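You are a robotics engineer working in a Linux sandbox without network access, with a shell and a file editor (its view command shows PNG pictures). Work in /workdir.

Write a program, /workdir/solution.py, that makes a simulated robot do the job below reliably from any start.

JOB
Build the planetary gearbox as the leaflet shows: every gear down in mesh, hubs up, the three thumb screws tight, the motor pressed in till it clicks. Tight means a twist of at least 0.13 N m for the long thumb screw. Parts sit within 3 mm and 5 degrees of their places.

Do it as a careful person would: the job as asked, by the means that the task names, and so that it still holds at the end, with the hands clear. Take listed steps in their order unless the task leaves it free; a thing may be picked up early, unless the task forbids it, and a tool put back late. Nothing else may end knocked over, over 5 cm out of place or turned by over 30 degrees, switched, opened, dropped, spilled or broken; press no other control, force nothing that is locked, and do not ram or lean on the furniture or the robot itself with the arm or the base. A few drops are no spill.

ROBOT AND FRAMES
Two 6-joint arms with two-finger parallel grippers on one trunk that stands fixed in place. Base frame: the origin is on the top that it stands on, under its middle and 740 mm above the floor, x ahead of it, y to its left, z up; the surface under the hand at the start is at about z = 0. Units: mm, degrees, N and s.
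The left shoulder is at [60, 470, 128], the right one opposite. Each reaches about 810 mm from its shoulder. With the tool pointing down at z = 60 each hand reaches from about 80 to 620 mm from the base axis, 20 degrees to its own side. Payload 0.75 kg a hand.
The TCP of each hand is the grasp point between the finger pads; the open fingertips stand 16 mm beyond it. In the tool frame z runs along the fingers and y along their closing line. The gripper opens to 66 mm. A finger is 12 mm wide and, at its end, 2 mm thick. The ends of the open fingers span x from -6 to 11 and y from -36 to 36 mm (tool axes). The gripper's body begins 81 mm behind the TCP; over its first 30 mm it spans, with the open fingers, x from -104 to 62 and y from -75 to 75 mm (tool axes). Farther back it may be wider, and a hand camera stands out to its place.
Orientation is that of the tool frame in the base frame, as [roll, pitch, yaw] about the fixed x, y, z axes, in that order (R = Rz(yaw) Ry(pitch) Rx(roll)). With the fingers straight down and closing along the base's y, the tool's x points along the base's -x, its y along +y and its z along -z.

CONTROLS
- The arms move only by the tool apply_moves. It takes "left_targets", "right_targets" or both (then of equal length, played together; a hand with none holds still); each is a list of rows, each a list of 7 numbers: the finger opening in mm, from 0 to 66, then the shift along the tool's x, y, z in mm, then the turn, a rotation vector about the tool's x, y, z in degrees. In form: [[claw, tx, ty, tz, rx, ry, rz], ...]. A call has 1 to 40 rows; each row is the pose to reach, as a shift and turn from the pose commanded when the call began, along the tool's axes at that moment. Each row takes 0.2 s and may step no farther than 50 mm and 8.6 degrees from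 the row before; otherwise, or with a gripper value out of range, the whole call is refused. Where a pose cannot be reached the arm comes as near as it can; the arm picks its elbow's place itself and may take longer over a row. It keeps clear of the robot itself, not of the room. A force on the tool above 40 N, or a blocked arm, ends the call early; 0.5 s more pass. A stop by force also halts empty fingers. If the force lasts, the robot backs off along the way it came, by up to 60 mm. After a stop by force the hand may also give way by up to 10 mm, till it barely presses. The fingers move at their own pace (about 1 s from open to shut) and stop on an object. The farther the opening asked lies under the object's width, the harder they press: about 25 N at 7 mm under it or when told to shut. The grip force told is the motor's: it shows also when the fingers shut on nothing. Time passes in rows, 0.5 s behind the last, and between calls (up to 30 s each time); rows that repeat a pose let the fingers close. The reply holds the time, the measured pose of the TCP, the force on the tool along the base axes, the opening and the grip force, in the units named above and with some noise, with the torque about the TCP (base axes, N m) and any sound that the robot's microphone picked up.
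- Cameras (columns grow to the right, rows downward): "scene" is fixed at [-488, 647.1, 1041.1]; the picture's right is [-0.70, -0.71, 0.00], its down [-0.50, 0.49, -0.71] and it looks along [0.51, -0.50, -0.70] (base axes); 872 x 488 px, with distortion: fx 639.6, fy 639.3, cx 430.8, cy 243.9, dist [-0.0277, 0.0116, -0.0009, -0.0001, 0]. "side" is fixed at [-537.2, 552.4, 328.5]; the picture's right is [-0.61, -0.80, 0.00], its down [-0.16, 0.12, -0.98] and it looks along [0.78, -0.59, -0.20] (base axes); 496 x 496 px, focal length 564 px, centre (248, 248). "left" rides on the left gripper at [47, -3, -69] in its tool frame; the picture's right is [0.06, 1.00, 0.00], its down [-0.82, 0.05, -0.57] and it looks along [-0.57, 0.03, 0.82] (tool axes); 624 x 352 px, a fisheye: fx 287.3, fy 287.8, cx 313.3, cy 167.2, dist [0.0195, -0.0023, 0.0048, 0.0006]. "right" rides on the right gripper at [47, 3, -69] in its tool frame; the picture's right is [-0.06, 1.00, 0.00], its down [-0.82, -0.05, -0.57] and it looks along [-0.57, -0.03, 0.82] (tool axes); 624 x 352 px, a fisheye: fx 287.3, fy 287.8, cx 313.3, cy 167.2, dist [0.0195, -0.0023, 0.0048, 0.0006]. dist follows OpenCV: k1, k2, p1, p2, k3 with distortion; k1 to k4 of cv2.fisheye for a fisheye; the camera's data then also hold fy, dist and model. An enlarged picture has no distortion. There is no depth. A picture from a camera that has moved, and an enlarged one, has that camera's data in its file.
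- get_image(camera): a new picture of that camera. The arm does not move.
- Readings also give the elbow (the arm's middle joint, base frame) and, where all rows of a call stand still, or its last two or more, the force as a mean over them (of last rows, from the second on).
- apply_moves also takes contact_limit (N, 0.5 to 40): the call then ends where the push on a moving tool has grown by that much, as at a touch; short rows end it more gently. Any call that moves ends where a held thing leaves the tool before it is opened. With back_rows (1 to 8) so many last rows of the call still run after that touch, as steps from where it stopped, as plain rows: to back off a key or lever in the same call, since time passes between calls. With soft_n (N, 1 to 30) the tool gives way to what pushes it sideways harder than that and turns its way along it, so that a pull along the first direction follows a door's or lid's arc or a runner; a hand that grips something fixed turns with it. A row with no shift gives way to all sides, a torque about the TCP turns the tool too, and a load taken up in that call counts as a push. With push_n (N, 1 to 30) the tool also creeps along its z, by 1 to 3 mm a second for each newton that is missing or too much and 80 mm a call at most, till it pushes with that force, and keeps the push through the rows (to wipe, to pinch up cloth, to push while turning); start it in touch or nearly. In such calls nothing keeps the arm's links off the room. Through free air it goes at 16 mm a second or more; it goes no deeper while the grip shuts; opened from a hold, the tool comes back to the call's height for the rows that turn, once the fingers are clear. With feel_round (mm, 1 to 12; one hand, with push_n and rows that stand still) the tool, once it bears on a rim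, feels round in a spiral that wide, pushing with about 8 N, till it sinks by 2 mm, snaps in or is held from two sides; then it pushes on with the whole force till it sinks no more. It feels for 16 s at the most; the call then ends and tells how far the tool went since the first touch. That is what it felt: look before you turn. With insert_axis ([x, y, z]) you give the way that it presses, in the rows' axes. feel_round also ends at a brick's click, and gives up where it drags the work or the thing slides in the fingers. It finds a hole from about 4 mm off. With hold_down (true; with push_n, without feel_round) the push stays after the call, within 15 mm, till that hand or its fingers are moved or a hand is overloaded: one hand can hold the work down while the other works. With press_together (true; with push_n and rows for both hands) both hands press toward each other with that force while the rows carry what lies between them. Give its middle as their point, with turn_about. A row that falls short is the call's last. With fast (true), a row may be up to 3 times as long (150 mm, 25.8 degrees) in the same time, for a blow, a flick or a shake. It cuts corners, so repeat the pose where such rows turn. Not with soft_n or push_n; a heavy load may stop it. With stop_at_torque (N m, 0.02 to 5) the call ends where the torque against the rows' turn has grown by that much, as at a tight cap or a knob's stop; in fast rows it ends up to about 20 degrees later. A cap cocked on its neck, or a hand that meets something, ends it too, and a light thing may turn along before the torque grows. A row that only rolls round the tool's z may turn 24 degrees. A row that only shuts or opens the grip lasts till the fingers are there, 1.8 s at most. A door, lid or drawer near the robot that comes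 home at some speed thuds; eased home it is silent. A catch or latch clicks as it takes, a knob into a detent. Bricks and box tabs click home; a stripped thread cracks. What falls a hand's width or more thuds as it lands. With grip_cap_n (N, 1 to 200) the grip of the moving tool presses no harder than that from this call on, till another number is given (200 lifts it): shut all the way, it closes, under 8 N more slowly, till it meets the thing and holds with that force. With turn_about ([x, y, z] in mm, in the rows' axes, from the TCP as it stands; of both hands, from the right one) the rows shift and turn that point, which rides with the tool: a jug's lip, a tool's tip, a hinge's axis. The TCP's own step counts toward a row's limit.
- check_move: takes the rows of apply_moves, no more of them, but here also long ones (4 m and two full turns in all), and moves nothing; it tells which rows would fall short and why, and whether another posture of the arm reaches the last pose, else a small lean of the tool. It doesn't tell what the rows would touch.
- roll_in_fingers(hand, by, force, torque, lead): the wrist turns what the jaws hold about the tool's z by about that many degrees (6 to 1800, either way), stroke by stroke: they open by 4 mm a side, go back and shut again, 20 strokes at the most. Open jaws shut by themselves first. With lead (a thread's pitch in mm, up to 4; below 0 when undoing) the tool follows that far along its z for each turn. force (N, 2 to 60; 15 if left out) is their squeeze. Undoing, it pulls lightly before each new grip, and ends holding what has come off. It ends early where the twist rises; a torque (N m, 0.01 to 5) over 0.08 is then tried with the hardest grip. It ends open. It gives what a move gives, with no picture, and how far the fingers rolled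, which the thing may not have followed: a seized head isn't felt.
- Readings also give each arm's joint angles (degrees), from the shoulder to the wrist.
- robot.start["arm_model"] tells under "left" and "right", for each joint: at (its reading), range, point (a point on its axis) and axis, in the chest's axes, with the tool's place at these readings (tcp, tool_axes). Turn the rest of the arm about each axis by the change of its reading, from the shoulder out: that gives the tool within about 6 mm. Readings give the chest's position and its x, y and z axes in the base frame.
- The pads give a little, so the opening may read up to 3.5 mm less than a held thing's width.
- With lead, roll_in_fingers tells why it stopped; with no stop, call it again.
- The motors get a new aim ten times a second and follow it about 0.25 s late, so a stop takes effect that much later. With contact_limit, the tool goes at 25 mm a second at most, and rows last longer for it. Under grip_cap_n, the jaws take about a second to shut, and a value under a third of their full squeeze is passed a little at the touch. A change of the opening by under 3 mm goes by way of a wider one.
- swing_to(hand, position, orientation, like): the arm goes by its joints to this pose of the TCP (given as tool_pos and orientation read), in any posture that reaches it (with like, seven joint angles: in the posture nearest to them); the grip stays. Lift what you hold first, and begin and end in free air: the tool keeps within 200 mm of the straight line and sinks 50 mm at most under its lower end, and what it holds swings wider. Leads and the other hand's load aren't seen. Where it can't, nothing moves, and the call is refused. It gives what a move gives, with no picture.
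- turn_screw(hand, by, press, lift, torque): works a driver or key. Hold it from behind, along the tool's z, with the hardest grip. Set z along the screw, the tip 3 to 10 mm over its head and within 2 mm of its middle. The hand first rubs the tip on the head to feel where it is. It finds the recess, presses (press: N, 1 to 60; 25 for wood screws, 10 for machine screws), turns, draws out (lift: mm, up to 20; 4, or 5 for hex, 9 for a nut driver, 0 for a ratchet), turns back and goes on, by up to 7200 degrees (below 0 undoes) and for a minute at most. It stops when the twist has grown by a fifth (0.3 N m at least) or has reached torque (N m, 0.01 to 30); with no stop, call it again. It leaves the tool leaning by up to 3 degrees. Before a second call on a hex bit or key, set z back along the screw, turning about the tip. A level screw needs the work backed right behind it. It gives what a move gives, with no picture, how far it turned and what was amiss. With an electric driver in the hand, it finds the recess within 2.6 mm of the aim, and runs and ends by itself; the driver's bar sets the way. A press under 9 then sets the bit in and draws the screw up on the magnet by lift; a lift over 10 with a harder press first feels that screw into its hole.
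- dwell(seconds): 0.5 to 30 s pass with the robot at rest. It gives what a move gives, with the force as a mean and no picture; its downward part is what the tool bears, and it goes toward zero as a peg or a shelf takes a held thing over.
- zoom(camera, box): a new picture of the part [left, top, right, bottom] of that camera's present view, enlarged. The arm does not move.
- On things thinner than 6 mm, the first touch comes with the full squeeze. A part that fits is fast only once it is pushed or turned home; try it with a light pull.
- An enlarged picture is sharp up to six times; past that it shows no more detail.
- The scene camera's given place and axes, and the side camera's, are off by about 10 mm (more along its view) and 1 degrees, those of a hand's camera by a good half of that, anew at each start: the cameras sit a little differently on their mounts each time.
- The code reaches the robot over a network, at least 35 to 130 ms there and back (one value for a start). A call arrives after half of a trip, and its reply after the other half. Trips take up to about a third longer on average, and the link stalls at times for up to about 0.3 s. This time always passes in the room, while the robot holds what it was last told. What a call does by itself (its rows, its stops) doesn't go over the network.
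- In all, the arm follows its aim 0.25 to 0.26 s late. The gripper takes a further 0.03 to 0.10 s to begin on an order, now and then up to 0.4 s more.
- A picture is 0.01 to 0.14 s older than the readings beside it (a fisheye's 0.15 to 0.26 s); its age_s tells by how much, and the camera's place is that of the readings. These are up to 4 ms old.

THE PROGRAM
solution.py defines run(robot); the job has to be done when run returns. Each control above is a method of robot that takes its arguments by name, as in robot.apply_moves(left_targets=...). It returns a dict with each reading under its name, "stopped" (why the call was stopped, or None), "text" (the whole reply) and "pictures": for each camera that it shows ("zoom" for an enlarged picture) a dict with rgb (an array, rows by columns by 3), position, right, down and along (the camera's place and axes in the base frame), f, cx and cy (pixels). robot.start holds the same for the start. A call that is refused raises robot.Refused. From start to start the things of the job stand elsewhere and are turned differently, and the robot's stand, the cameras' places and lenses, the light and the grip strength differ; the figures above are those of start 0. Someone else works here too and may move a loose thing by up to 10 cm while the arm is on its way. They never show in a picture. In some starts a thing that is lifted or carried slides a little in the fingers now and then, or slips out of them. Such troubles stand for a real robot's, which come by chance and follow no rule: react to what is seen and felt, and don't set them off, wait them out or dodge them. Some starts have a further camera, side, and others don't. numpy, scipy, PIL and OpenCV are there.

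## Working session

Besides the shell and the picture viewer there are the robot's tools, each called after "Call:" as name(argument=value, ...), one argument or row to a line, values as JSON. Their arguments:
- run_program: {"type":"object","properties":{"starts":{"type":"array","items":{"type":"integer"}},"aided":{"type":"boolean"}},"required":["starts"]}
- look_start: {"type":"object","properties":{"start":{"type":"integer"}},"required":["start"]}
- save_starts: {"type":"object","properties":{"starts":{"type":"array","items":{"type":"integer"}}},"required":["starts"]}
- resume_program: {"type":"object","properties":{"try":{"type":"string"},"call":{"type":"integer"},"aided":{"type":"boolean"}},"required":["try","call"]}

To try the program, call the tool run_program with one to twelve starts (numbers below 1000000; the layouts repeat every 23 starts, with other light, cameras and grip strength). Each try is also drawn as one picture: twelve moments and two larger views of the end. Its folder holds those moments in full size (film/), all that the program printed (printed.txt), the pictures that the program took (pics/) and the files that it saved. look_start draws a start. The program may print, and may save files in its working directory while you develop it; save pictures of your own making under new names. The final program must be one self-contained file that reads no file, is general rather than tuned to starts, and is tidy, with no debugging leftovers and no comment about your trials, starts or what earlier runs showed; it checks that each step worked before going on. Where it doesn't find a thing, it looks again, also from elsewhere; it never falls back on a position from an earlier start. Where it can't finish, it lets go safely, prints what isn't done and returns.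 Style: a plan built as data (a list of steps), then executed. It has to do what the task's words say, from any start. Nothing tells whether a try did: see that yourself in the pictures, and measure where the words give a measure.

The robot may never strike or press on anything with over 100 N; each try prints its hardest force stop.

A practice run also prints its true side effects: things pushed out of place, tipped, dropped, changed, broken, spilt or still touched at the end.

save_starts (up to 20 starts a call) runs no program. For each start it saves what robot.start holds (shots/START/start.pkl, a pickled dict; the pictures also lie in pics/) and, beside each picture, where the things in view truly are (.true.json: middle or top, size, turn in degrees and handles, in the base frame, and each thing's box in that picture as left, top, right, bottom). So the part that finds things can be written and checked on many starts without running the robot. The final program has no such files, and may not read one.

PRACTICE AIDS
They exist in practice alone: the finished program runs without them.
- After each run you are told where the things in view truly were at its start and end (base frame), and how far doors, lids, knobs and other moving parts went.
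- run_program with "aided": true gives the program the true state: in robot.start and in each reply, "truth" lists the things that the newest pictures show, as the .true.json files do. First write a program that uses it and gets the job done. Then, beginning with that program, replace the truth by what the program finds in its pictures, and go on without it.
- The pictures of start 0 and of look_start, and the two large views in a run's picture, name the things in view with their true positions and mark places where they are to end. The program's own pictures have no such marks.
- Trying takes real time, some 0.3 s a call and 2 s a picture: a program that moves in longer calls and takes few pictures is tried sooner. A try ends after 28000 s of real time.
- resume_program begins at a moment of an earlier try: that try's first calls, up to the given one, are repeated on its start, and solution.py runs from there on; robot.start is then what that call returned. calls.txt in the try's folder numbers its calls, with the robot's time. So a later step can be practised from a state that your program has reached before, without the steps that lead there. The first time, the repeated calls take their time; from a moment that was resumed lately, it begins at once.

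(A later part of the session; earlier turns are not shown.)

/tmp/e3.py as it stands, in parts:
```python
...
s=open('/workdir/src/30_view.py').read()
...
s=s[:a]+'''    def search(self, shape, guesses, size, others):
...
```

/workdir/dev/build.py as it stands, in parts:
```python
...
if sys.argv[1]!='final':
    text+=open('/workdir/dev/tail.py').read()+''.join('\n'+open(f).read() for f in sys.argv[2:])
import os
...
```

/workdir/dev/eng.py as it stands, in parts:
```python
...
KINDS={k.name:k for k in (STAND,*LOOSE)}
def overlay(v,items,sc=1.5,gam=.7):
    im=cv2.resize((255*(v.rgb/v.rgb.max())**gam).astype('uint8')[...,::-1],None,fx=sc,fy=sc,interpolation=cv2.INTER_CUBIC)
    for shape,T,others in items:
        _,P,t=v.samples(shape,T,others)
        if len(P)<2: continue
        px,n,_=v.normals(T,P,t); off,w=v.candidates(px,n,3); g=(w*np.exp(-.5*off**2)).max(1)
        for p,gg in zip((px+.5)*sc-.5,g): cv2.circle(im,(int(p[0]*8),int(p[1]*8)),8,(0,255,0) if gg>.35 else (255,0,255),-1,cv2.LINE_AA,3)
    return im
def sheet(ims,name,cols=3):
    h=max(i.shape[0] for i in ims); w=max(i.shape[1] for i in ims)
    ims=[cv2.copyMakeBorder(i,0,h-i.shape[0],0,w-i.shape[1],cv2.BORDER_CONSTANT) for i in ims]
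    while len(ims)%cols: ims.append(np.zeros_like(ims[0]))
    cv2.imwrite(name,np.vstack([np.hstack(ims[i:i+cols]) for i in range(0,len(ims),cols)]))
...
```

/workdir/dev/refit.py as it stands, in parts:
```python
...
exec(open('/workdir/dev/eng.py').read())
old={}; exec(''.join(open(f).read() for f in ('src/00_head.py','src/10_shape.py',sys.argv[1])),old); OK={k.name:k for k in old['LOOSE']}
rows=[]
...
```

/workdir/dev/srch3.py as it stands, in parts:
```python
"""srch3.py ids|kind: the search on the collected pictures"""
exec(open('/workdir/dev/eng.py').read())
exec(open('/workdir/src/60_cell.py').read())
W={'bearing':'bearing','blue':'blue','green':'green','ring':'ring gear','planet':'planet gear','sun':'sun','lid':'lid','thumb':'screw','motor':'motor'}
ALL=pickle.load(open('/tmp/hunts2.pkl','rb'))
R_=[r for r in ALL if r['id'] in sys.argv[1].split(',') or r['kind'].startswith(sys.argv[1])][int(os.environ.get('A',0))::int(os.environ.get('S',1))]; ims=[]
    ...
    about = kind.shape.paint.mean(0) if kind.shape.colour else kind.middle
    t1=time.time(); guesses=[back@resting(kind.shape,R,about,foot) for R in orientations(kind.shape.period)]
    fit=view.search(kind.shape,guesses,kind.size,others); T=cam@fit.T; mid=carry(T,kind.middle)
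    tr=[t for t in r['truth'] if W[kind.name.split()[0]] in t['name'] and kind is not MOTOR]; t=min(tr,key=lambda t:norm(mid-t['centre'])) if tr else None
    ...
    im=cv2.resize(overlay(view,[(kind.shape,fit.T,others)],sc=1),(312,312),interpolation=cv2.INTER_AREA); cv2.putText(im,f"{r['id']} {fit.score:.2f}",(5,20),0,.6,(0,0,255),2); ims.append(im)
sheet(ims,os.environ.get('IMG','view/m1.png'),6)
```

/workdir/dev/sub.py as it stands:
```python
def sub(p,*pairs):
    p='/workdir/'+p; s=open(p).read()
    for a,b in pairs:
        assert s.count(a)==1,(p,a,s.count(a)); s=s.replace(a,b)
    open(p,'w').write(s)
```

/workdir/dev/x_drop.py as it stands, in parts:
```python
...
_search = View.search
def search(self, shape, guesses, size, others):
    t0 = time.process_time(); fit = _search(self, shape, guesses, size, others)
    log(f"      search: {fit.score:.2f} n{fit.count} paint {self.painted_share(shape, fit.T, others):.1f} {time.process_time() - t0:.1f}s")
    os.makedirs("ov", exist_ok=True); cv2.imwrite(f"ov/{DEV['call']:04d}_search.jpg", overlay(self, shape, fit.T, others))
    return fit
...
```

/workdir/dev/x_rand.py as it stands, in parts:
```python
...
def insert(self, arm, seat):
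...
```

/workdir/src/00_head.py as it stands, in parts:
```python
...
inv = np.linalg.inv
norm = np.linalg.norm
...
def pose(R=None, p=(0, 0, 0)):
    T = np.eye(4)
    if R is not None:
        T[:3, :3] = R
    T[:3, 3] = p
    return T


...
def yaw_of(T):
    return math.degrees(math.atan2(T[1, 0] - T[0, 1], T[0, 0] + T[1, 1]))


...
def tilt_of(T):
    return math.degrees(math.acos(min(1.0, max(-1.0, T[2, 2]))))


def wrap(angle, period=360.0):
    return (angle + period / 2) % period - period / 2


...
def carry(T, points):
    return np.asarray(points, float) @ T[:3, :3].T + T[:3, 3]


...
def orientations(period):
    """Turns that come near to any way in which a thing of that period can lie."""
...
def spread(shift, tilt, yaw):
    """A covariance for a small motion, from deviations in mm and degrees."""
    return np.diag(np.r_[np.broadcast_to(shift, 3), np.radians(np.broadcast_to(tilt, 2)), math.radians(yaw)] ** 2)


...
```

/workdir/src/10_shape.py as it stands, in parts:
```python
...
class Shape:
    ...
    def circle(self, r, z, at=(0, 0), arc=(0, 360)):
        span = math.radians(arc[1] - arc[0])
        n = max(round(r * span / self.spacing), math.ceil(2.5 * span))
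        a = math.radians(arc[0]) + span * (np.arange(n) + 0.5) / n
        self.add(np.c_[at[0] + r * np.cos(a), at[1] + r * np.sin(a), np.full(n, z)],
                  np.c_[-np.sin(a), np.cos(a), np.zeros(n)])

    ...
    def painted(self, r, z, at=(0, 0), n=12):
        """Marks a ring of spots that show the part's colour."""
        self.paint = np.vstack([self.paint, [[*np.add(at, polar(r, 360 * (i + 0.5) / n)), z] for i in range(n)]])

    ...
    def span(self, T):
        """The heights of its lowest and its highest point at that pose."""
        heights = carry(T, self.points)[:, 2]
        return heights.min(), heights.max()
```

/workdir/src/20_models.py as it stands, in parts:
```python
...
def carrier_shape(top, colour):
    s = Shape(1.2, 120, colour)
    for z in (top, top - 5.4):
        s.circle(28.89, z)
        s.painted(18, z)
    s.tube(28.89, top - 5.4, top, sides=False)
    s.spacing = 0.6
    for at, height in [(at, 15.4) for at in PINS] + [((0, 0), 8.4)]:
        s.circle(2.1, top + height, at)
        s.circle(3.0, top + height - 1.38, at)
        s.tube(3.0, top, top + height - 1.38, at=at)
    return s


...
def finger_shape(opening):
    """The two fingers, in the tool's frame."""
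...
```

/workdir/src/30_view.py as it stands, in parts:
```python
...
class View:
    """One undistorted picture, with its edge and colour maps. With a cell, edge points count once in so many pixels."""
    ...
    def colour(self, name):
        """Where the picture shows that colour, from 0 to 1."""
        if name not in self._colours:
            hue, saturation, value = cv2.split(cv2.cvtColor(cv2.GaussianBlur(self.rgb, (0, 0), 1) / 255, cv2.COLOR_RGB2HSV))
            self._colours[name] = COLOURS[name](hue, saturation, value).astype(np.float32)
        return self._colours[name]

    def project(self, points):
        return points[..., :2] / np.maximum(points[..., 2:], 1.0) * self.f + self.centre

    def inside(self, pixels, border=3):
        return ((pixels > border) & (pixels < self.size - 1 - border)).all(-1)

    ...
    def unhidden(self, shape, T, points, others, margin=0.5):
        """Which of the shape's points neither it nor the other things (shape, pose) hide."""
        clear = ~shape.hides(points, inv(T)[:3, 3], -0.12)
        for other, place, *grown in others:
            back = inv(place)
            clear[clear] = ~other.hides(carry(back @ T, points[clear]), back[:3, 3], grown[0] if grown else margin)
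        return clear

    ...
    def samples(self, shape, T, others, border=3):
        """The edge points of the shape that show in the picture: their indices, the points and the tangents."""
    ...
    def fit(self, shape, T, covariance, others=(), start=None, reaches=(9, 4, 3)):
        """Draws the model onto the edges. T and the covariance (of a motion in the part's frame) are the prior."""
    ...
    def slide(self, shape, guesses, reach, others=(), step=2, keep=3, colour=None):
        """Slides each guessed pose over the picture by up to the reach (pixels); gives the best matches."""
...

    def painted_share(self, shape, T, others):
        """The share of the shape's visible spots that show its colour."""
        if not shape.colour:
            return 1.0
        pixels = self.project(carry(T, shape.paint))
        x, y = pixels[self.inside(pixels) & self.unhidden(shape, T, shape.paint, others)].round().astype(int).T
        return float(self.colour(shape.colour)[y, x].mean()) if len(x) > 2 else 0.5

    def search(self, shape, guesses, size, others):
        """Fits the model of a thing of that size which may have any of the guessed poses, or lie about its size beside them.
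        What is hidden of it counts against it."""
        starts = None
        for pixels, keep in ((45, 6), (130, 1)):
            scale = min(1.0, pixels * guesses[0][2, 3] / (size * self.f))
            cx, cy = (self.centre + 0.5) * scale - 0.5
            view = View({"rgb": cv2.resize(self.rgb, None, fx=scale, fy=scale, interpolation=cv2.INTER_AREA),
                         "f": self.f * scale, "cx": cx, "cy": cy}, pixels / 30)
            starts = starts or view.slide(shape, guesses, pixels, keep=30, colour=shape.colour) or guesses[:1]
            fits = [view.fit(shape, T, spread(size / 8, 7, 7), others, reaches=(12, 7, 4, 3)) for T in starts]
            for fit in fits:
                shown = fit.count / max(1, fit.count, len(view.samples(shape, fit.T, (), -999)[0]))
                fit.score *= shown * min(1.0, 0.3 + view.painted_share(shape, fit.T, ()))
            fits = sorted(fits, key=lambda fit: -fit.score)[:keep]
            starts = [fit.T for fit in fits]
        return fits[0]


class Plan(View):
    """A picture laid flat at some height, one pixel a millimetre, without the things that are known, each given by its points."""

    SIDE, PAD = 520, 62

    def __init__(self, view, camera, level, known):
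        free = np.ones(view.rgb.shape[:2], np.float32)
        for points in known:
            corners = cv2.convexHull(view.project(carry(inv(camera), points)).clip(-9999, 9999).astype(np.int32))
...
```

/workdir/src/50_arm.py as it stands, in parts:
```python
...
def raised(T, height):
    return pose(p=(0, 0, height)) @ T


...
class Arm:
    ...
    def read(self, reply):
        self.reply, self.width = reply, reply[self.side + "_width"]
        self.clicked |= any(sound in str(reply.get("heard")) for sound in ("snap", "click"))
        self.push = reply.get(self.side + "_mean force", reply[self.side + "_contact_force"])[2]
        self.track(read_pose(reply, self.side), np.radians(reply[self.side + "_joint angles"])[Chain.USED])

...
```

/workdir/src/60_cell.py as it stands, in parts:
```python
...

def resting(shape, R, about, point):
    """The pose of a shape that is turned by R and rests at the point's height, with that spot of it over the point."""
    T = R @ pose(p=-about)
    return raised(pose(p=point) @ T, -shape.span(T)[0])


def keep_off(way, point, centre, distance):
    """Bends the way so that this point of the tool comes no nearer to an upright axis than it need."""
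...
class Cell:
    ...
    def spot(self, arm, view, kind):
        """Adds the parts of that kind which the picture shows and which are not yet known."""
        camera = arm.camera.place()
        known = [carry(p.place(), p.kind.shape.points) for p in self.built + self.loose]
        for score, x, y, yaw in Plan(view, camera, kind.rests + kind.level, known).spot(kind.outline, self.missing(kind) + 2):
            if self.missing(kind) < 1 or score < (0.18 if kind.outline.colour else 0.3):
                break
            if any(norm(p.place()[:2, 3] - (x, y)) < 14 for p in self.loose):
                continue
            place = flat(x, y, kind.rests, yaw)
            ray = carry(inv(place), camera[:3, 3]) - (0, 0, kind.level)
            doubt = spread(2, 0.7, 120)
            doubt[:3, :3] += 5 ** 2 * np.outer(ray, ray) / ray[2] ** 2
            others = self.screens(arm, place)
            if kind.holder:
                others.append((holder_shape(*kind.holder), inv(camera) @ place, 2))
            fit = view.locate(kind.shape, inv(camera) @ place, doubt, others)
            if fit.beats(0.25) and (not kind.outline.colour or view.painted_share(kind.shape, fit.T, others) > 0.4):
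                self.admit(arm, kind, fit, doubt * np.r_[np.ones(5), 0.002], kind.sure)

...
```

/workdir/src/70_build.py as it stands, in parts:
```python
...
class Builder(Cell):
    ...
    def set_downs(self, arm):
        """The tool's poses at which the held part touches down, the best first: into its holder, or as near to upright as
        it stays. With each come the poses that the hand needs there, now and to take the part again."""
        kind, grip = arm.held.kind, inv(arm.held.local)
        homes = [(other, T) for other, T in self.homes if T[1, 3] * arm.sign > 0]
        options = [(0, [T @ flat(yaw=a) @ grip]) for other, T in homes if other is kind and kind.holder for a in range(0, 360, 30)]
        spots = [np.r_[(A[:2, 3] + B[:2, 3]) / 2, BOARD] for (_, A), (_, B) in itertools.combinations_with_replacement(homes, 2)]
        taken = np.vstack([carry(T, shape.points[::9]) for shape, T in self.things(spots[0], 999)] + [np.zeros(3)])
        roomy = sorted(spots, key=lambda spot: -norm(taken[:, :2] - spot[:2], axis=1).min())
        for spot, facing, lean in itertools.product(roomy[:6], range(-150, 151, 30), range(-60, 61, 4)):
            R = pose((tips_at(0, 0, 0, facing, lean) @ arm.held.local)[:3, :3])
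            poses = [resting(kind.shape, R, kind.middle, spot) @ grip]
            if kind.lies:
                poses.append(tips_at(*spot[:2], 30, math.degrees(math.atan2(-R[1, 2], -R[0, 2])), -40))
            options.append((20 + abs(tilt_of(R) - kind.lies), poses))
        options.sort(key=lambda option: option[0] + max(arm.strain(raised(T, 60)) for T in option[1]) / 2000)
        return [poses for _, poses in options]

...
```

```bash
cd /workdir; cat > /tmp/t.py <<'E'
exec(open('/workdir/dev/eng.py').read())
exec(open('/workdir/src/60_cell.py').read())
ALL={r['id']:r for r in pickle.load(open('/tmp/hunts2.pkl','rb'))}; ims=[]
for i in ('109:132','109:146','109:180'):
    r=ALL[i]; p=dict(r['pic']); p['rgb']=cv2.imdecode(p['rgb'],1); view=View(p); kind=KINDS[r['kind']]; cam=r['camera']; back=inv(cam)
    others=[(finger_shape(round(r['width'])),back@r['tool'],1.5)]
    G=[back@resting(kind.shape,R,kind.middle,np.array([103,219,9.])) for R in orientations(120) if abs(tilt_of(R)-105)<1]
    st=view.slide(kind.shape,G,40,keep=40,step=4)
    fits=sorted([view.fit(kind.shape,T,spread(5,7,7),others,reaches=(24,12,7,4,3)) for T in st],key=lambda f:-f.score)
    print(i,[(round(f.score,2),round(tilt_of(cam@f.T))) for f in fits[:6]],kind.shape.span(cam@fits[0].T),carry(cam@fits[0].T,kind.shape.paint.mean(0)),r['foot'],cam[:3,3])
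    ims.append(overlay(view,[(kind.shape,fits[0].T,others)],sc=1))
sheet(ims,'view/m1.png',3)
E
OMP_NUM_THREADS=1 python3 /tmp/t.py
```

```text
109:132 [(0.37, 101), (0.37, 101), (0.37, 101), (0.31, 101), (0.31, 101), (0.31, 101)] (np.float64(9.631674686529983), np.float64(67.38445576753156)) [ 98.39 226.44  38.51] [100. 237.   4.] [ 58.89 234.77 171.82]
109:146 [(0.41, 102), (0.41, 102), (0.41, 102), (0.41, 102), (0.41, 102), (0.36, 101)] (np.float64(9.410045434494762), np.float64(67.08611731617374)) [ 98.33 226.55  38.25] [105. 226.   4.] [ 62.45 223.7  173.25]
109:180 [(0.44, 102), (0.44, 102), (0.44, 102), (0.44, 102), (0.38, 101), (0.38, 101)] (np.float64(9.503402499814925), np.float64(67.18729492177218)) [ 98.41 226.39  38.35] [111. 219.   4.] [ 69.26 216.94 172.09]
```

View /workdir/view/m1.png

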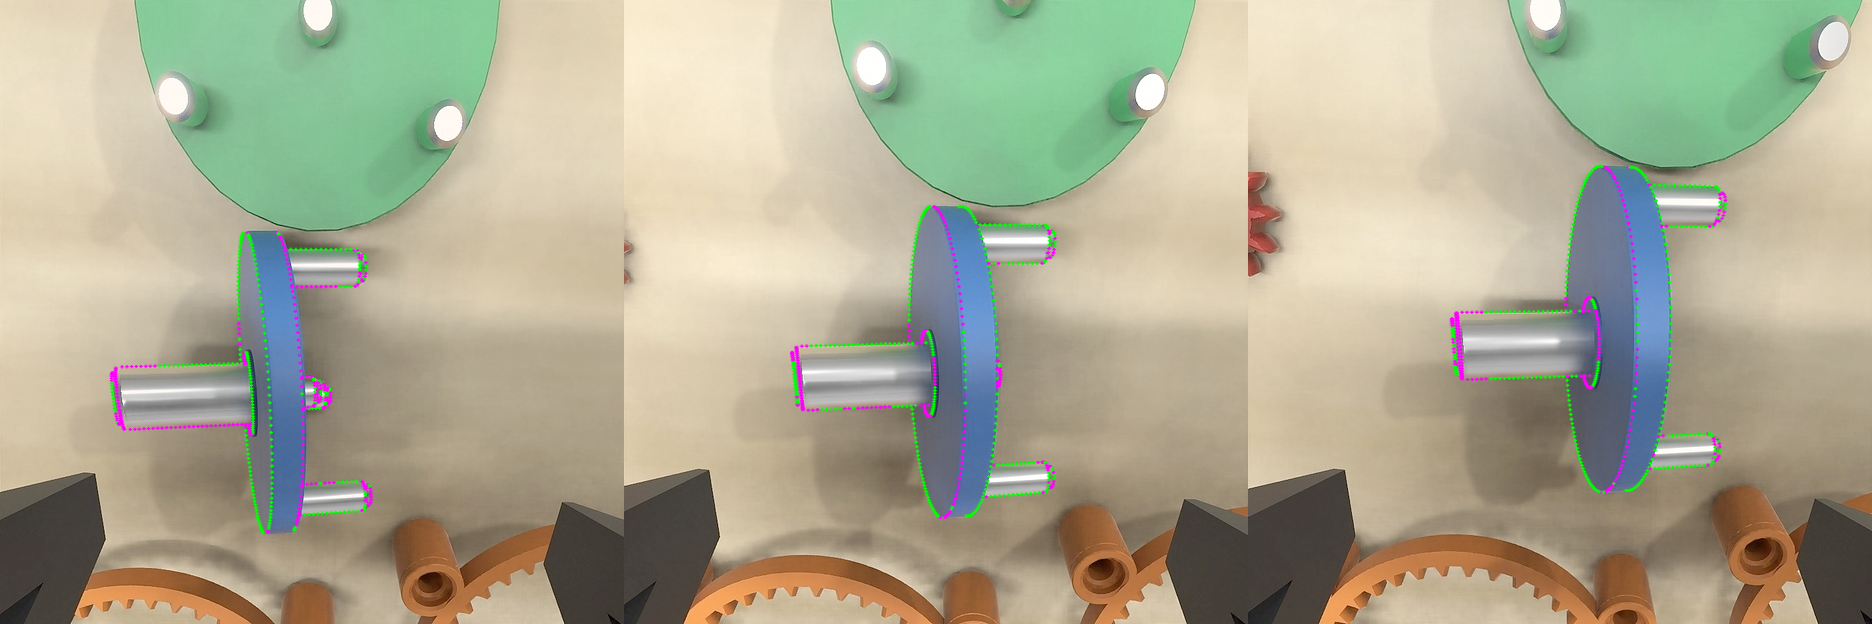

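```bash
cd /workdir; export OMP_NUM_THREADS=1 OPENBLAS_NUM_THREADS=1
python3 - <<'E'
import sys; sys.path.insert(0,'/workdir/dev')
from sub import sub
sub('src/30_view.py',
("view.slide(shape, guesses, pixels, keep=30, colour=shape.colour)","view.slide(shape, guesses, pixels * min(1.0, 25 / size), keep=90, colour=shape.colour)"),
("((45, 6), (130, 1))","((45, 12), (130, 1))"),
("or lie about its size beside them","or lie a little beside them"))
E
IMG=view/m1.png python3 dev/srch3.py 102:462,103:560,103:707,108:545,108:559,105:861,105:376,105:384,108:461,111:517 > /tmp/a.txt & IMG=view/m2.png python3 dev/srch3.py 109:132,109:139,109:146,109:153,109:180,109:287; wait; cat /tmp/a.txt
```

```text
109:132 old 0.24 new 0.32 n352 tilt 86 low 3 | true d 8 tilt 101 5.8s
109:139 old 0.30 new 0.30 n353 tilt 84 low 6 | true d 7 tilt 101 5.5s
109:146 old 0.22 new 0.27 n335 tilt 77 low 6 | true d 8 tilt 101 5.5s
109:153 old 0.30 new 0.33 n326 tilt 93 low 1 | true d 10 tilt 101 5.5s
109:180 old 0.20 new 0.26 n361 tilt 71 low 10 | true d 8 tilt 101 5.8s
109:287 old 0.23 new 0.25 n355 tilt 71 low 10 | true d 8 tilt 101 6.1s
102:462 old 0.06 new 0.48 n139 tilt 86 low 8 | true d 3 tilt 86 2.4s
103:560 old 0.48 new 0.48 n126 tilt 91 low -31 | true d 62 tilt 90 2.4s
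103:707 old 0.46 new 0.47 n120 tilt 91 low -29 | true d 64 tilt 90 2.3s
105:376 old 0.38 new 0.36 n450 tilt 71 low 0 | true d 1 tilt 72 11.6s
105:384 old 0.39 new 0.38 n444 tilt 71 low 0 | true d 1 tilt 72 11.9s
105:861 old 0.52 new 0.52 n136 tilt 90 low 3 | true d 1 tilt 90 2.4s
108:461 old 0.33 new 0.65 n688 tilt 7 low 3 | true d 8 tilt 7 15.9s
108:545 old 0.04 new 0.51 n141 tilt 86 low 8 | true d 2 tilt 86 2.4s
108:559 old 0.06 new 0.50 n136 tilt 85 low 3 | true d 6 tilt 86 2.5s
111:517 old 0.32 new 0.65 n677 tilt 7 low 3 | true d 9 tilt 7 16.5s
```

```bash
cd /workdir; cat > /tmp/t.py <<'E'
exec(open('/workdir/dev/eng.py').read())
exec(open('/workdir/src/60_cell.py').read())
ALL={r['id']:r for r in pickle.load(open('/tmp/hunts2.pkl','rb'))}; ims=[]
for i in ('109:132','109:146','109:180'):
    r=ALL[i]; p=dict(r['pic']); p['rgb']=cv2.imdecode(p['rgb'],1); self=View(p); kind=KINDS[r['kind']]; cam=r['camera']; back=inv(cam); shape=kind.shape; size=kind.size
    others=[(finger_shape(round(r['width'])),back@r['tool'],1.5)]
    G=[back@resting(kind.shape,R,kind.middle,np.array([103,219,9.])) for R in orientations(120) if abs(tilt_of(R)-105)<1]
    true=max([self.fit(kind.shape,T,spread(5,7,7),others,reaches=(24,12,7,4,3)) for T in self.slide(kind.shape,G,40,keep=40,step=4)],key=lambda f:f.score).T
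    guesses=[back@resting(shape,R,shape.paint.mean(0),r['foot']) for R in orientations(120)]
    def dist(T):
        D=inv(true)@T; return tilt_of(D), abs(wrap(yaw_of(D),120)), norm(carry(D,kind.middle)-kind.middle)
    for pixels in (45,65):
        scale = min(1.0, pixels * guesses[0][2, 3] / (size * self.f)); cx, cy = (self.centre + 0.5) * scale - 0.5
        view = View({"rgb": cv2.resize(self.rgb, None, fx=scale, fy=scale, interpolation=cv2.INTER_AREA),"f": self.f * scale, "cx": cx, "cy": cy}, pixels / 30)
        st=view.slide(shape,guesses,pixels*25/size,keep=2000,colour='blue')
        near=[(k,np.round(dist(T))) for k,T in enumerate(st) if dist(T)[0]<16 and dist(T)[1]<20 and dist(T)[2]<14][:4]
        print(i,pixels,len(guesses),near)
        f=view.fit(shape,true,spread(5,7,7),others,reaches=(4,3)); fs=sorted([view.fit(shape,T,spread(5,7,7),others,reaches=(12,7,4,3)) for T in st[:60]],key=lambda f:-f.score)
        print('   true',round(f.score,2),[(round(f.score,2),np.round(dist(f.T)).tolist()) for f in fs[:4]],[np.round(dist(view.fit(shape,st[k],spread(5,7,7),others,reaches=(12,7,4,3)).T)).tolist() for k,_ in near])
E
OMP_NUM_THREADS=1 python3 /tmp/t.py
```

```text
109:132 45 1472 [(0, array([11.,  4.,  9.])), (1, array([11., 11.,  8.])), (2, array([11.,  4., 12.])), (3, array([11., 11., 11.]))]
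   true 0.42 [(0.42, [0.0, 1.0, 1.0]), (0.42, [0.0, 2.0, 1.0]), (0.41, [0.0, 13.0, 1.0]), (0.4, [0.0, 13.0, 1.0])] [[0.0, 1.0, 1.0], [0.0, 16.0, 4.0], [10.0, 0.0, 5.0], [10.0, 17.0, 5.0]]
109:132 65 1472 [(0, array([11.,  4.,  9.])), (1, array([11., 11.,  8.])), (2, array([11., 11.,  9.])), (3, array([11.,  4., 11.]))]
   true 0.44 [(0.44, [0.0, 2.0, 1.0]), (0.44, [0.0, 2.0, 1.0]), (0.43, [0.0, 1.0, 1.0]), (0.42, [1.0, 12.0, 2.0])] [[10.0, 0.0, 5.0], [10.0, 11.0, 9.0], [10.0, 0.0, 5.0], [10.0, 0.0, 5.0]]
109:146 45 1472 [(0, array([12.,  4., 11.])), (1, array([12.,  4., 13.])), (2, array([12., 19., 13.])), (3, array([12., 11., 10.]))]
   true 0.43 [(0.44, [0.0, 11.0, 1.0]), (0.44, [0.0, 11.0, 1.0]), (0.44, [0.0, 10.0, 1.0]), (0.44, [0.0, 8.0, 2.0])] [[0.0, 1.0, 0.0], [0.0, 9.0, 2.0], [0.0, 10.0, 1.0], [1.0, 0.0, 1.0]]
109:146 65 1472 [(0, array([12.,  4., 11.])), (2, array([12., 11., 11.])), (3, array([12.,  4., 13.])), (4, array([12., 11., 13.]))]
   true 0.46 [(0.46, [0.0, 1.0, 0.0]), (0.46, [0.0, 1.0, 0.0]), (0.43, [0.0, 25.0, 1.0]), (0.42, [0.0, 42.0, 1.0])] [[0.0, 1.0, 0.0], [12.0, 10.0, 9.0], [0.0, 1.0, 0.0], [13.0, 11.0, 9.0]]
109:180 45 1472 [(45, array([ 4., 18., 13.])), (56, array([ 4.,  3., 12.])), (89, array([14.,  8., 12.])), (116, array([14.,  7., 11.]))]
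   true 0.45 [(0.44, [0.0, 1.0, 0.0]), (0.44, [0.0, 2.0, 0.0]), (0.44, [0.0, 1.0, 0.0]), (0.43, [0.0, 9.0, 1.0])] [[0.0, 11.0, 1.0], [0.0, 1.0, 0.0], [0.0, 0.0, 0.0], [6.0, 14.0, 3.0]]
109:180 65 1472 [(33, array([ 4., 18., 13.])), (86, array([14.,  8., 11.])), (150, array([14.,  8., 13.])), (153, array([14.,  7., 11.]))]
   true 0.47 [(0.47, [0.0, 1.0, 0.0]), (0.44, [0.0, 16.0, 1.0]), (0.44, [0.0, 23.0, 1.0]), (0.36, [3.0, 4.0, 3.0])] [[0.0, 1.0, 0.0], [8.0, 8.0, 8.0], [12.0, 12.0, 12.0], [7.0, 16.0, 5.0]]
```

```bash
cd /workdir; export OMP_NUM_THREADS=1 OPENBLAS_NUM_THREADS=1
python3 - <<'E'
import sys; sys.path.insert(0,'/workdir/dev')
from sub import sub
sub('src/30_view.py',
("""    def painted_share(self, shape, T, others):
        \"\"\"The share of the shape's visible spots that show its colour.\"\"\"
        if not shape.colour:
            return 1.0
        pixels = self.project(carry(T, shape.paint))
        x, y = pixels[self.inside(pixels) & self.unhidden(shape, T, shape.paint, others)].round().astype(int).T
""","""    def painted_share(self, shape, T):
        \"\"\"The share of the shape's marked spots at which the picture shows its colour.\"\"\"
        if not shape.colour:
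            return 1.0
        pixels = self.project(carry(T, shape.paint))
        x, y = pixels[self.inside(pixels)].round().astype(int).T
"""),
("""            starts = starts or view.slide(shape, guesses, pixels * min(1.0, 25 / size), keep=90, colour=shape.colour) or guesses[:1]
            fits = [view.fit(shape, T, spread(size / 8, 7, 7), others, reaches=(12, 7, 4, 3)) for T in starts]
""","""            starts = starts or view.slide(shape, guesses, pixels * min(1.0, 25 / size), keep=70, colour=shape.colour) or guesses[:1]
            fits = [view.fit(shape, T, spread(min(size / 8, 4), 7, 7), others, reaches=(12, 7, 4, 3)) for T in starts]
"""),
("view.painted_share(shape, fit.T, ())","view.painted_share(shape, fit.T)"),
("((45, 12), (130, 1))","((45, 10), (130, 1))"))
sub('src/60_cell.py',("view.painted_share(kind.shape, fit.T, others)","view.painted_share(kind.shape, fit.T)"))
sub('src/20_models.py',("""        s.circle(28.89, z)
        s.painted(18, z)
""","""        s.circle(28.89, z)
    s.painted(18, top - 2.7)
"""))
sub('dev/tail.py',("self.painted_share(shape, fit.T, others)","self.painted_share(shape, fit.T)"))
sub('dev/x_drop.py',("self.painted_share(shape, fit.T, others)","self.painted_share(shape, fit.T)"))
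E
IMG=view/m1.png python3 dev/srch3.py 102:462,103:560,103:707,108:545,108:559,105:861,105:376,105:384,108:461,111:517 > /tmp/a.txt & IMG=view/m2.png python3 dev/srch3.py 109:132,109:139,109:146,109:153,109:180,109:287; wait; cat /tmp/a.txt
```

```text
109:132 old 0.24 new 0.34 n369 tilt 101 low 10 | true d 5 tilt 101 5.2s
109:139 old 0.30 new 0.35 n363 tilt 101 low 9 | true d 5 tilt 101 5.2s
109:146 old 0.22 new 0.26 n350 tilt 101 low 4 | true d 10 tilt 101 5.2s
109:153 old 0.30 new 0.43 n362 tilt 101 low 10 | true d 5 tilt 101 5.2s
109:180 old 0.20 new 0.25 n361 tilt 71 low 10 | true d 8 tilt 101 5.3s
109:287 old 0.23 new 0.24 n363 tilt 71 low 10 | true d 8 tilt 101 5.2s
102:462 old 0.06 new 0.48 n137 tilt 86 low 5 | true d 4 tilt 86 2.1s
103:560 old 0.48 new 0.43 n137 tilt 107 low -43 | true d 60 tilt 90 2.1s
103:707 old 0.46 new 0.41 n140 tilt 99 low -31 | true d 58 tilt 90 2.1s
105:376 old 0.38 new 0.36 n450 tilt 71 low 0 | true d 1 tilt 72 11.2s
105:384 old 0.39 new 0.38 n445 tilt 71 low 0 | true d 1 tilt 72 11.7s
105:861 old 0.52 new 0.51 n136 tilt 90 low 3 | true d 1 tilt 90 2.1s
108:461 old 0.33 new 0.65 n689 tilt 7 low 3 | true d 8 tilt 7 15.3s
108:545 old 0.04 new 0.54 n136 tilt 86 low 5 | true d 4 tilt 86 2.1s
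108:559 old 0.06 new 0.50 n144 tilt 86 low 8 | true d 2 tilt 86 2.0s
111:517 old 0.32 new 0.65 n676 tilt 7 low 3 | true d 9 tilt 7 14.6s
```

```bash
cd /workdir; export OMP_NUM_THREADS=1 OPENBLAS_NUM_THREADS=1
python3 - <<'E'
import sys,re; sys.path.insert(0,'/workdir/dev')
from sub import sub
s=open('src/30_view.py').read()
a=s.index("    def search("); b=s.index("class Plan(View)")
s=s[:a]+'''    def search(self, kind, ground, others):
        """Fits a part that lies any way up near the origin of that level ground. What is hidden of it counts against it."""
        shape, size, starts = kind.shape, kind.size, None
        about = shape.paint.mean(0) if shape.colour else kind.middle
        guesses = [ground @ shape.resting(R, about) for R in orientations(shape.period)]
        for pixels, keep in ((45, 10), (130, 1)):
            scale = min(1.0, pixels * guesses[0][2, 3] / (size * self.f))
            cx, cy = (self.centre + 0.5) * scale - 0.5
            view = View({"rgb": cv2.resize(self.rgb, None, fx=scale, fy=scale, interpolation=cv2.INTER_AREA),
                         "f": self.f * scale, "cx": cx, "cy": cy}, pixels / 30)
            starts = starts or view.slide(shape, guesses, pixels * min(1.0, 25 / size), (), 2, 70, shape.colour) or guesses[:1]
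            fits = [view.fit(shape, T, spread(size / 8, 7, 7), others, reaches=(12, 7, 4, 3)) for T in starts]
            for fit in fits:
                shown = fit.count / max(1, fit.count, len(view.samples(shape, fit.T, (), -999)[0]))
                grounded = abs(shape.span(inv(ground) @ fit.T)[0]) < 18
                fit.score *= grounded * shown * min(1.0, 0.6 + view.painted_share(shape, fit.T))
            fits = sorted(fits, key=lambda fit: -fit.score)[:keep]
            starts = [fit.T for fit in fits]
        return fits[0]


'''+s[b:]
open('src/30_view.py','w').write(s)
sub('src/10_shape.py',("""        return heights.min(), heights.max()
""","""        return heights.min(), heights.max()

    def resting(self, R, about):
        \"\"\"Its pose where it is turned by R and rests on the ground, with that spot of it over the origin.\"\"\"
        T = R @ pose(p=-about)
        return pose(p=(0, 0, -self.span(T)[0])) @ T
"""))
sub('src/60_cell.py',("""def resting(shape, R, about, point):
    \"\"\"The pose of a shape that is turned by R and rests at the point's height, with that spot of it over the point.\"\"\"
    T = R @ pose(p=-about)
    return raised(pose(p=point) @ T, -shape.span(T)[0])


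""",""))
sub('src/70_build.py',("resting(kind.shape, R, kind.middle, spot) @ grip","pose(p=spot) @ kind.shape.resting(R, kind.middle) @ grip"))
sub('dev/srch3.py',("guesses=[back@resting(kind.shape,R,about,foot) for R in orientations(kind.shape.period)]","pass"),("view.search(kind.shape,guesses,kind.size,others)","view.search(kind,back@pose(p=foot),others)"))
sub('dev/x_drop.py',("def search(self, shape, guesses, size, others):\n    t0 = time.process_time(); fit = _search(self, shape, guesses, size, others)","def search(self, kind, ground, others):\n    t0 = time.process_time(); fit = _search(self, kind, ground, others); shape = kind.shape"))
E
IMG=view/m1.png python3 dev/srch3.py 102:462,103:560,103:707,108:545,108:559,105:861,105:376,105:384,108:461,111:517 > /tmp/a.txt & IMG=view/m2.png python3 dev/srch3.py 109:132,109:139,109:146,109:153,109:180,109:287; wait; cat /tmp/a.txt
```

```text
109:132 old 0.24 new 0.42 n369 tilt 101 low 10 | true d 5 tilt 101 5.1s
109:139 old 0.30 new 0.44 n363 tilt 101 low 9 | true d 5 tilt 101 5.0s
109:146 old 0.22 new 0.35 n366 tilt 101 low 8 | true d 5 tilt 101 5.1s
109:153 old 0.30 new 0.39 n383 tilt 101 low 17 | true d 12 tilt 101 5.1s
109:180 old 0.20 new 0.37 n367 tilt 102 low 10 | true d 5 tilt 101 5.3s
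109:287 old 0.23 new 0.36 n372 tilt 102 low 10 | true d 5 tilt 101 5.2s
102:462 old 0.06 new 0.49 n143 tilt 86 low 8 | true d 3 tilt 86 2.0s
103:560 old 0.48 new 0.00 n121 tilt 91 low -30 | true d 65 tilt 90 2.1s
103:707 old 0.46 new 0.00 n132 tilt 104 low -44 | true d 65 tilt 90 2.0s
105:376 old 0.38 new 0.36 n451 tilt 71 low 0 | true d 1 tilt 72 11.3s
105:384 old 0.39 new 0.38 n445 tilt 71 low 0 | true d 1 tilt 72 11.2s
105:861 old 0.52 new 0.52 n136 tilt 90 low 3 | true d 1 tilt 90 2.0s
108:461 old 0.33 new 0.65 n688 tilt 7 low 3 | true d 8 tilt 7 15.3s
108:545 old 0.04 new 0.51 n141 tilt 86 low 8 | true d 2 tilt 86 2.1s
108:559 old 0.06 new 0.50 n136 tilt 85 low 3 | true d 6 tilt 86 2.0s
111:517 old 0.32 new 0.65 n677 tilt 7 low 3 | true d 9 tilt 7 15.2s
```

```bash
cd /workdir; export OMP_NUM_THREADS=1 OPENBLAS_NUM_THREADS=1; (A=0 S=6 IMG=view/m1.png python3 dev/srch3.py motor > /tmp/a.txt &  (IMG=view/m2.png python3 dev/srch3.py thumb > /tmp/b.txt; A=3 S=12 IMG=view/m3.png python3 dev/srch3.py motor > /tmp/c.txt); wait); cat /tmp/a.txt /tmp/c.txt | awk '{print $1,$3,$5,$8,$10,$NF}' | column -c 200; awk '{print $1,$3,$5,$8,$10,$14}' /tmp/b.txt | column -c 200
```

```text
bash: column: command not found
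bash: column: command not found
```

```bash
cd /workdir; cat /tmp/a.txt /tmp/c.txt | awk '{print $1,$3,$5,$8,$10,$NF}' | paste - - - -; echo; awk '{print $1,$3,$5,$8,$10,$14}' /tmp/b.txt | paste - - - - -
```

```text
100:745 0.56 0.56 89 9 4.4s	100:837 0.24 0.22 86 1 4.3s	100:935 0.23 0.19 9 21 4.4s	100:1128 0.27 0.29 80 -1 4.1s
100:1465 0.18 0.17 93 -13 4.6s	100:1800 0.13 0.15 99 -12 4.5s	101:749 0.60 0.59 89 10 4.4s	101:829 0.32 0.31 91 9 4.1s
101:922 0.59 0.59 89 10 4.4s	101:1028 0.25 0.25 96 -11 4.2s	101:1098 0.65 0.66 89 10 4.2s	101:1262 0.66 0.66 89 10 4.3s
101:1694 0.12 0.16 144 19 4.2s	102:680 0.62 0.63 97 3 4.1s	102:764 0.23 0.28 73 -7 4.3s	104:735 0.20 0.21 97 18 4.2s
104:833 0.26 0.28 84 18 4.2s	105:1072 0.59 0.58 90 9 4.2s	105:1226 0.28 0.29 81 15 4.1s	107:741 0.49 0.49 89 10 4.0s
107:821 0.21 0.22 87 10 4.4s	107:905 0.18 0.21 85 16 4.5s	107:1130 0.18 0.21 72 14 4.5s	107:1495 0.15 0.18 69 4 4.5s
107:1722 0.19 0.20 64 19 4.4s	111:797 0.62 0.65 89 10 4.4s	100:775 0.25 0.20 30 21 5.0s	100:998 0.28 0.25 87 8 4.6s
100:1633 0.17 0.19 73 -9 4.6s	101:797 0.30 0.32 105 5 4.8s	101:967 0.21 0.26 86 2 4.5s	101:1221 0.23 0.24 81 15 4.7s
101:1828 0.16 0.22 75 19 4.5s	102:827 0.63 0.62 89 9 4.2s	104:882 0.28 0.28 83 19 4.6s	105:1265 0.29 0.26 95 15 4.5s
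107:884 0.53 0.32 59 16 4.3s	107:1329 0.16 0.24 85 20 4.4s	107:1918 0.13 0.13 102 5 4.4s	

102:462 0.06 0.49 86 8 3	102:469 0.49 0.52 86 8 3	103:524 0.60 0.60 80 14 12	103:560 0.48 0.00 91 -30 65	103:578 0.30 0.34 78 -4 108
103:589 0.30 0.24 86 6 186	103:592 0.34 0.34 72 8 121	103:603 0.34 0.34 76 12 250	103:606 0.28 0.17 53 -2 237	103:613 0.34 0.39 90 4 273
103:625 0.31 0.35 64 -12 210	103:628 0.32 0.37 81 -1 153	103:631 0.37 0.40 67 -12 126	103:643 0.10 0.17 73 -12 230	103:650 0.30 0.31 149 -1 197
103:657 0.33 0.35 65 -13 210	103:668 0.35 0.36 92 -9 358	103:675 0.29 0.30 100 3 399	103:693 0.08 0.28 161 -5 195	103:707 0.46 0.00 104 -44 65
103:711 0.31 0.36 89 -9 150	105:732 0.62 0.61 74 8 10	105:743 0.60 0.60 74 8 10	105:773 0.17 0.32 77 1 99	105:776 0.37 0.36 65 8 123
105:780 0.43 0.28 72 16 178	105:788 0.61 0.60 78 9 7	105:808 0.61 0.61 76 8 9	105:815 0.27 0.32 71 -1 226	105:861 0.52 0.52 90 3 1
108:545 0.04 0.51 86 8 2	108:552 0.31 0.35 104 -13 219	108:559 0.06 0.50 85 3 6	108:569 0.32 0.31 92 -12 204	108:576 0.31 0.35 101 -13 219
108:587 0.39 0.36 82 4 197	108:591 0.13 0.18 93 -2 207	108:690 0.56 0.56 75 7 282	108:734 0.28 0.41 165 11 346	108:755 0.19 0.10 94 -9 484
108:758 0.19 0.08 59 20 486	108:776 0.30 0.36 80 5 174	108:781 0.39 0.33 46 2 102	108:797 0.20 0.35 78 6 133	108:800 0.23 0.35 79 4 129
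108:812 0.21 0.42 91 -11 94	108:827 0.21 0.34 37 -1 124	108:830 0.24 0.50 84 -10 95	108:847 0.32 0.31 101 22 338	108:854 0.36 0.32 38 13 391
108:862 0.35 0.34 125 17 434	108:905 0.20 0.30 33 17 144	108:925 0.25 0.35 76 5 136	108:928 0.16 0.43 80 -8 120	108:943 0.34 0.37 83 -12 105
108:975 0.32 0.31 112 20 337	108:986 0.34 0.30 128 1 434	108:1016 0.28 0.29 77 18 377	108:1019 0.11 0.28 76 21 378	108:1056 0.28 0.39 85 -1 121
108:1079 0.13 0.19 94 13 269	108:1114 0.34 0.36 52 18 393	108:1139 0.29 0.27 100 -12 438	108:1146 0.18 0.09 48 13 477	108:1149 0.14 0.15 95 11 398
108:1160 0.09 0.30 154 -8 280	108:1201 0.36 0.37 87 -13 109	108:1245 0.32 0.33 44 19 390	108:1267 0.27 0.44 165 8 347	108:1270 0.26 0.28 42 -0 378
108:1585 0.20 0.34 34 -3 123				
```

View /workdir/view/m1.png

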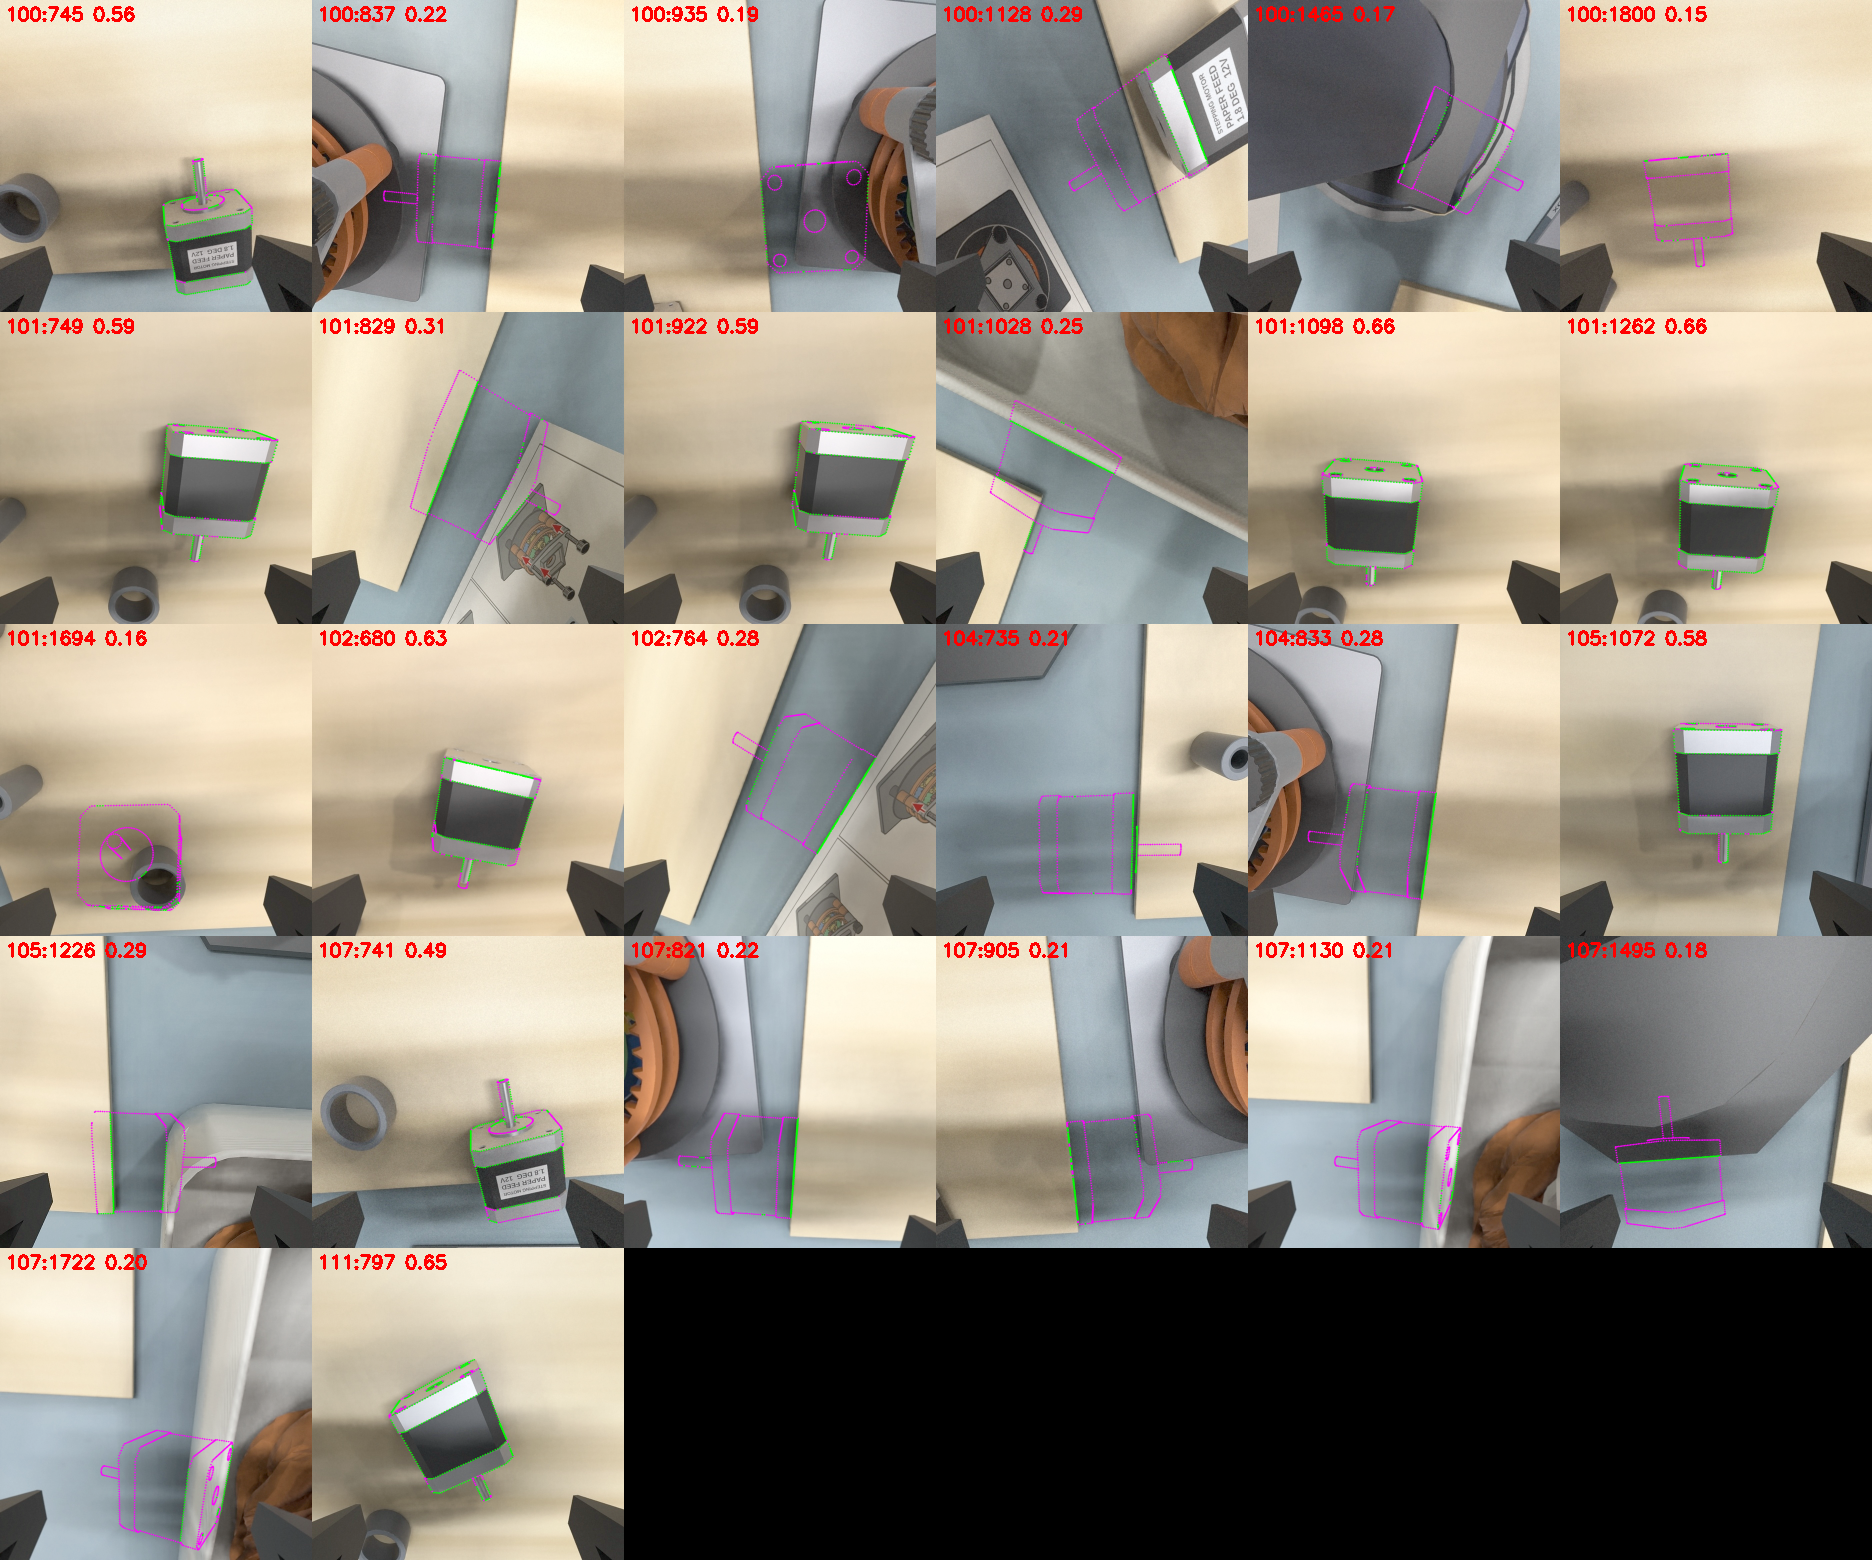

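```bash
cd /workdir; for s in 100 104 105; do grep -B2 "admit motor missing 0" runs/028_start$s/log.txt | grep -v "travel\|stops" | cut -c1-150 | tail -9; echo; done
```

```text
[53 120s]       fit motor: 0.60 n512 paint 1.0 d [ 0.04  0.87 -0.49] [0.17 0.24 0.12] chi 0.6 f503 0.6s
[54 120s]       fit motor: 0.65 n494 paint 0.9 d [ 0.21 -0.15  0.28] [-0.14 -0.59 -0.11] chi 0.9 f1602 0.3s
[54 120s]   admit motor missing 0 [ 248.45 -282.39   34.79] yaw 0.0 tilt [ 0.03 -0.32] tilt 0 span [12.3 74.5]
--
[1452 2373s]       fit motor: 0.46 n238 paint 0.0 d [1.68 0.64 0.6 ] [-0.05 -2.12 -5.87] chi 3.2 f503 0.2s
[1453 2373s]       fit motor: 0.54 n197 paint 0.0 d [0.04 2.51 1.76] [-0.18 -0.12 -0.06] chi 1.5 f1352 0.1s
[1453 2373s]   admit motor missing 0 [  47.21 -166.89   37.34] yaw 0.1 tilt [-0.11 -2.23] tilt 2 span [14.8 77.8]

[1097 1901s]   admit motor missing 0 [ 51.19 161.39  44.94] yaw 89.0 tilt [-3.09 -0.36] tilt 3 span [22.3 85.7]
--
[1144 1976s]       fit motor: 0.67 n152 paint 0.0 d [ 2.86 -6.02  2.94] [ 0.36 -2.92 -0.84] chi 5.6 f503 0.3s
[1145 1976s]       fit motor: 0.67 n145 paint 0.0 d [ 0.16 -1.42  2.97] [ 0.11 -0.24 -0.12] chi 1.3 f1314 0.1s
[1145 1976s]   admit motor missing 0 [ 51.37 159.29  40.73] yaw -0.9 tilt [ 0.52 -3.13] tilt 3 span [18.1 81.6]
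--
[1192 2061s]       fit motor: 0.65 n160 paint 0.0 d [-4.68 -2.62  6.28] [-2.92 -0.37  5.12] chi 5.6 f503 0.3s
[1193 2061s]       fit motor: 0.66 n143 paint 0.0 d [-1.92 -0.15  2.05] [-0.2  -0.17 -0.09] chi 1.3 f1294 0.1s
[1193 2061s]   admit motor missing 0 [ 51.06 160.7   43.17] yaw 89.0 tilt [-3.12 -0.43] tilt 3 span [20.6 84. ]

[54 125s]       fit motor: 0.61 n438 paint 1.0 d [-0.49  0.07  1.28] [-0.65  0.62 -0.29] chi 1.3 f1641 0.3s
[54 125s]   admit motor missing 0 [ 244.01 -298.46   33.9 ] yaw 86.6 tilt [-0.22  0.11] tilt 0 span [11.4 73.6]
--
[1162 2044s]       fit motor: 0.47 n251 paint 0.0 d [ 2.43 -1.95  5.06] [ 0.19 -2.04  0.03] chi 3.8 f503 0.3s
[1163 2044s]       fit motor: 0.50 n208 paint 0.0 d [ 0.05 -2.63  3.89] [ 0.32 -0.15  0.03] chi 2.1 f1292 0.2s
[1163 2044s]   admit motor missing 0 [ 49.07 157.49  43.89] yaw 0.1 tilt [ 0.5  -2.18] tilt 2 span [21.3 84.4]
--
[1272 2214s]       fit motor: 0.54 n417 paint 1.0 d [ 2.6  -1.14  2.43] [-0.28 -4.75 -2.28] chi 2.5 f932 0.2s
[1272 2214s]   admit motor missing 0 [ 170.97 -151.27   30.73] yaw 177.0 tilt [ 1.08 89.41] tilt 89 span [ 9.5 52.3]
```

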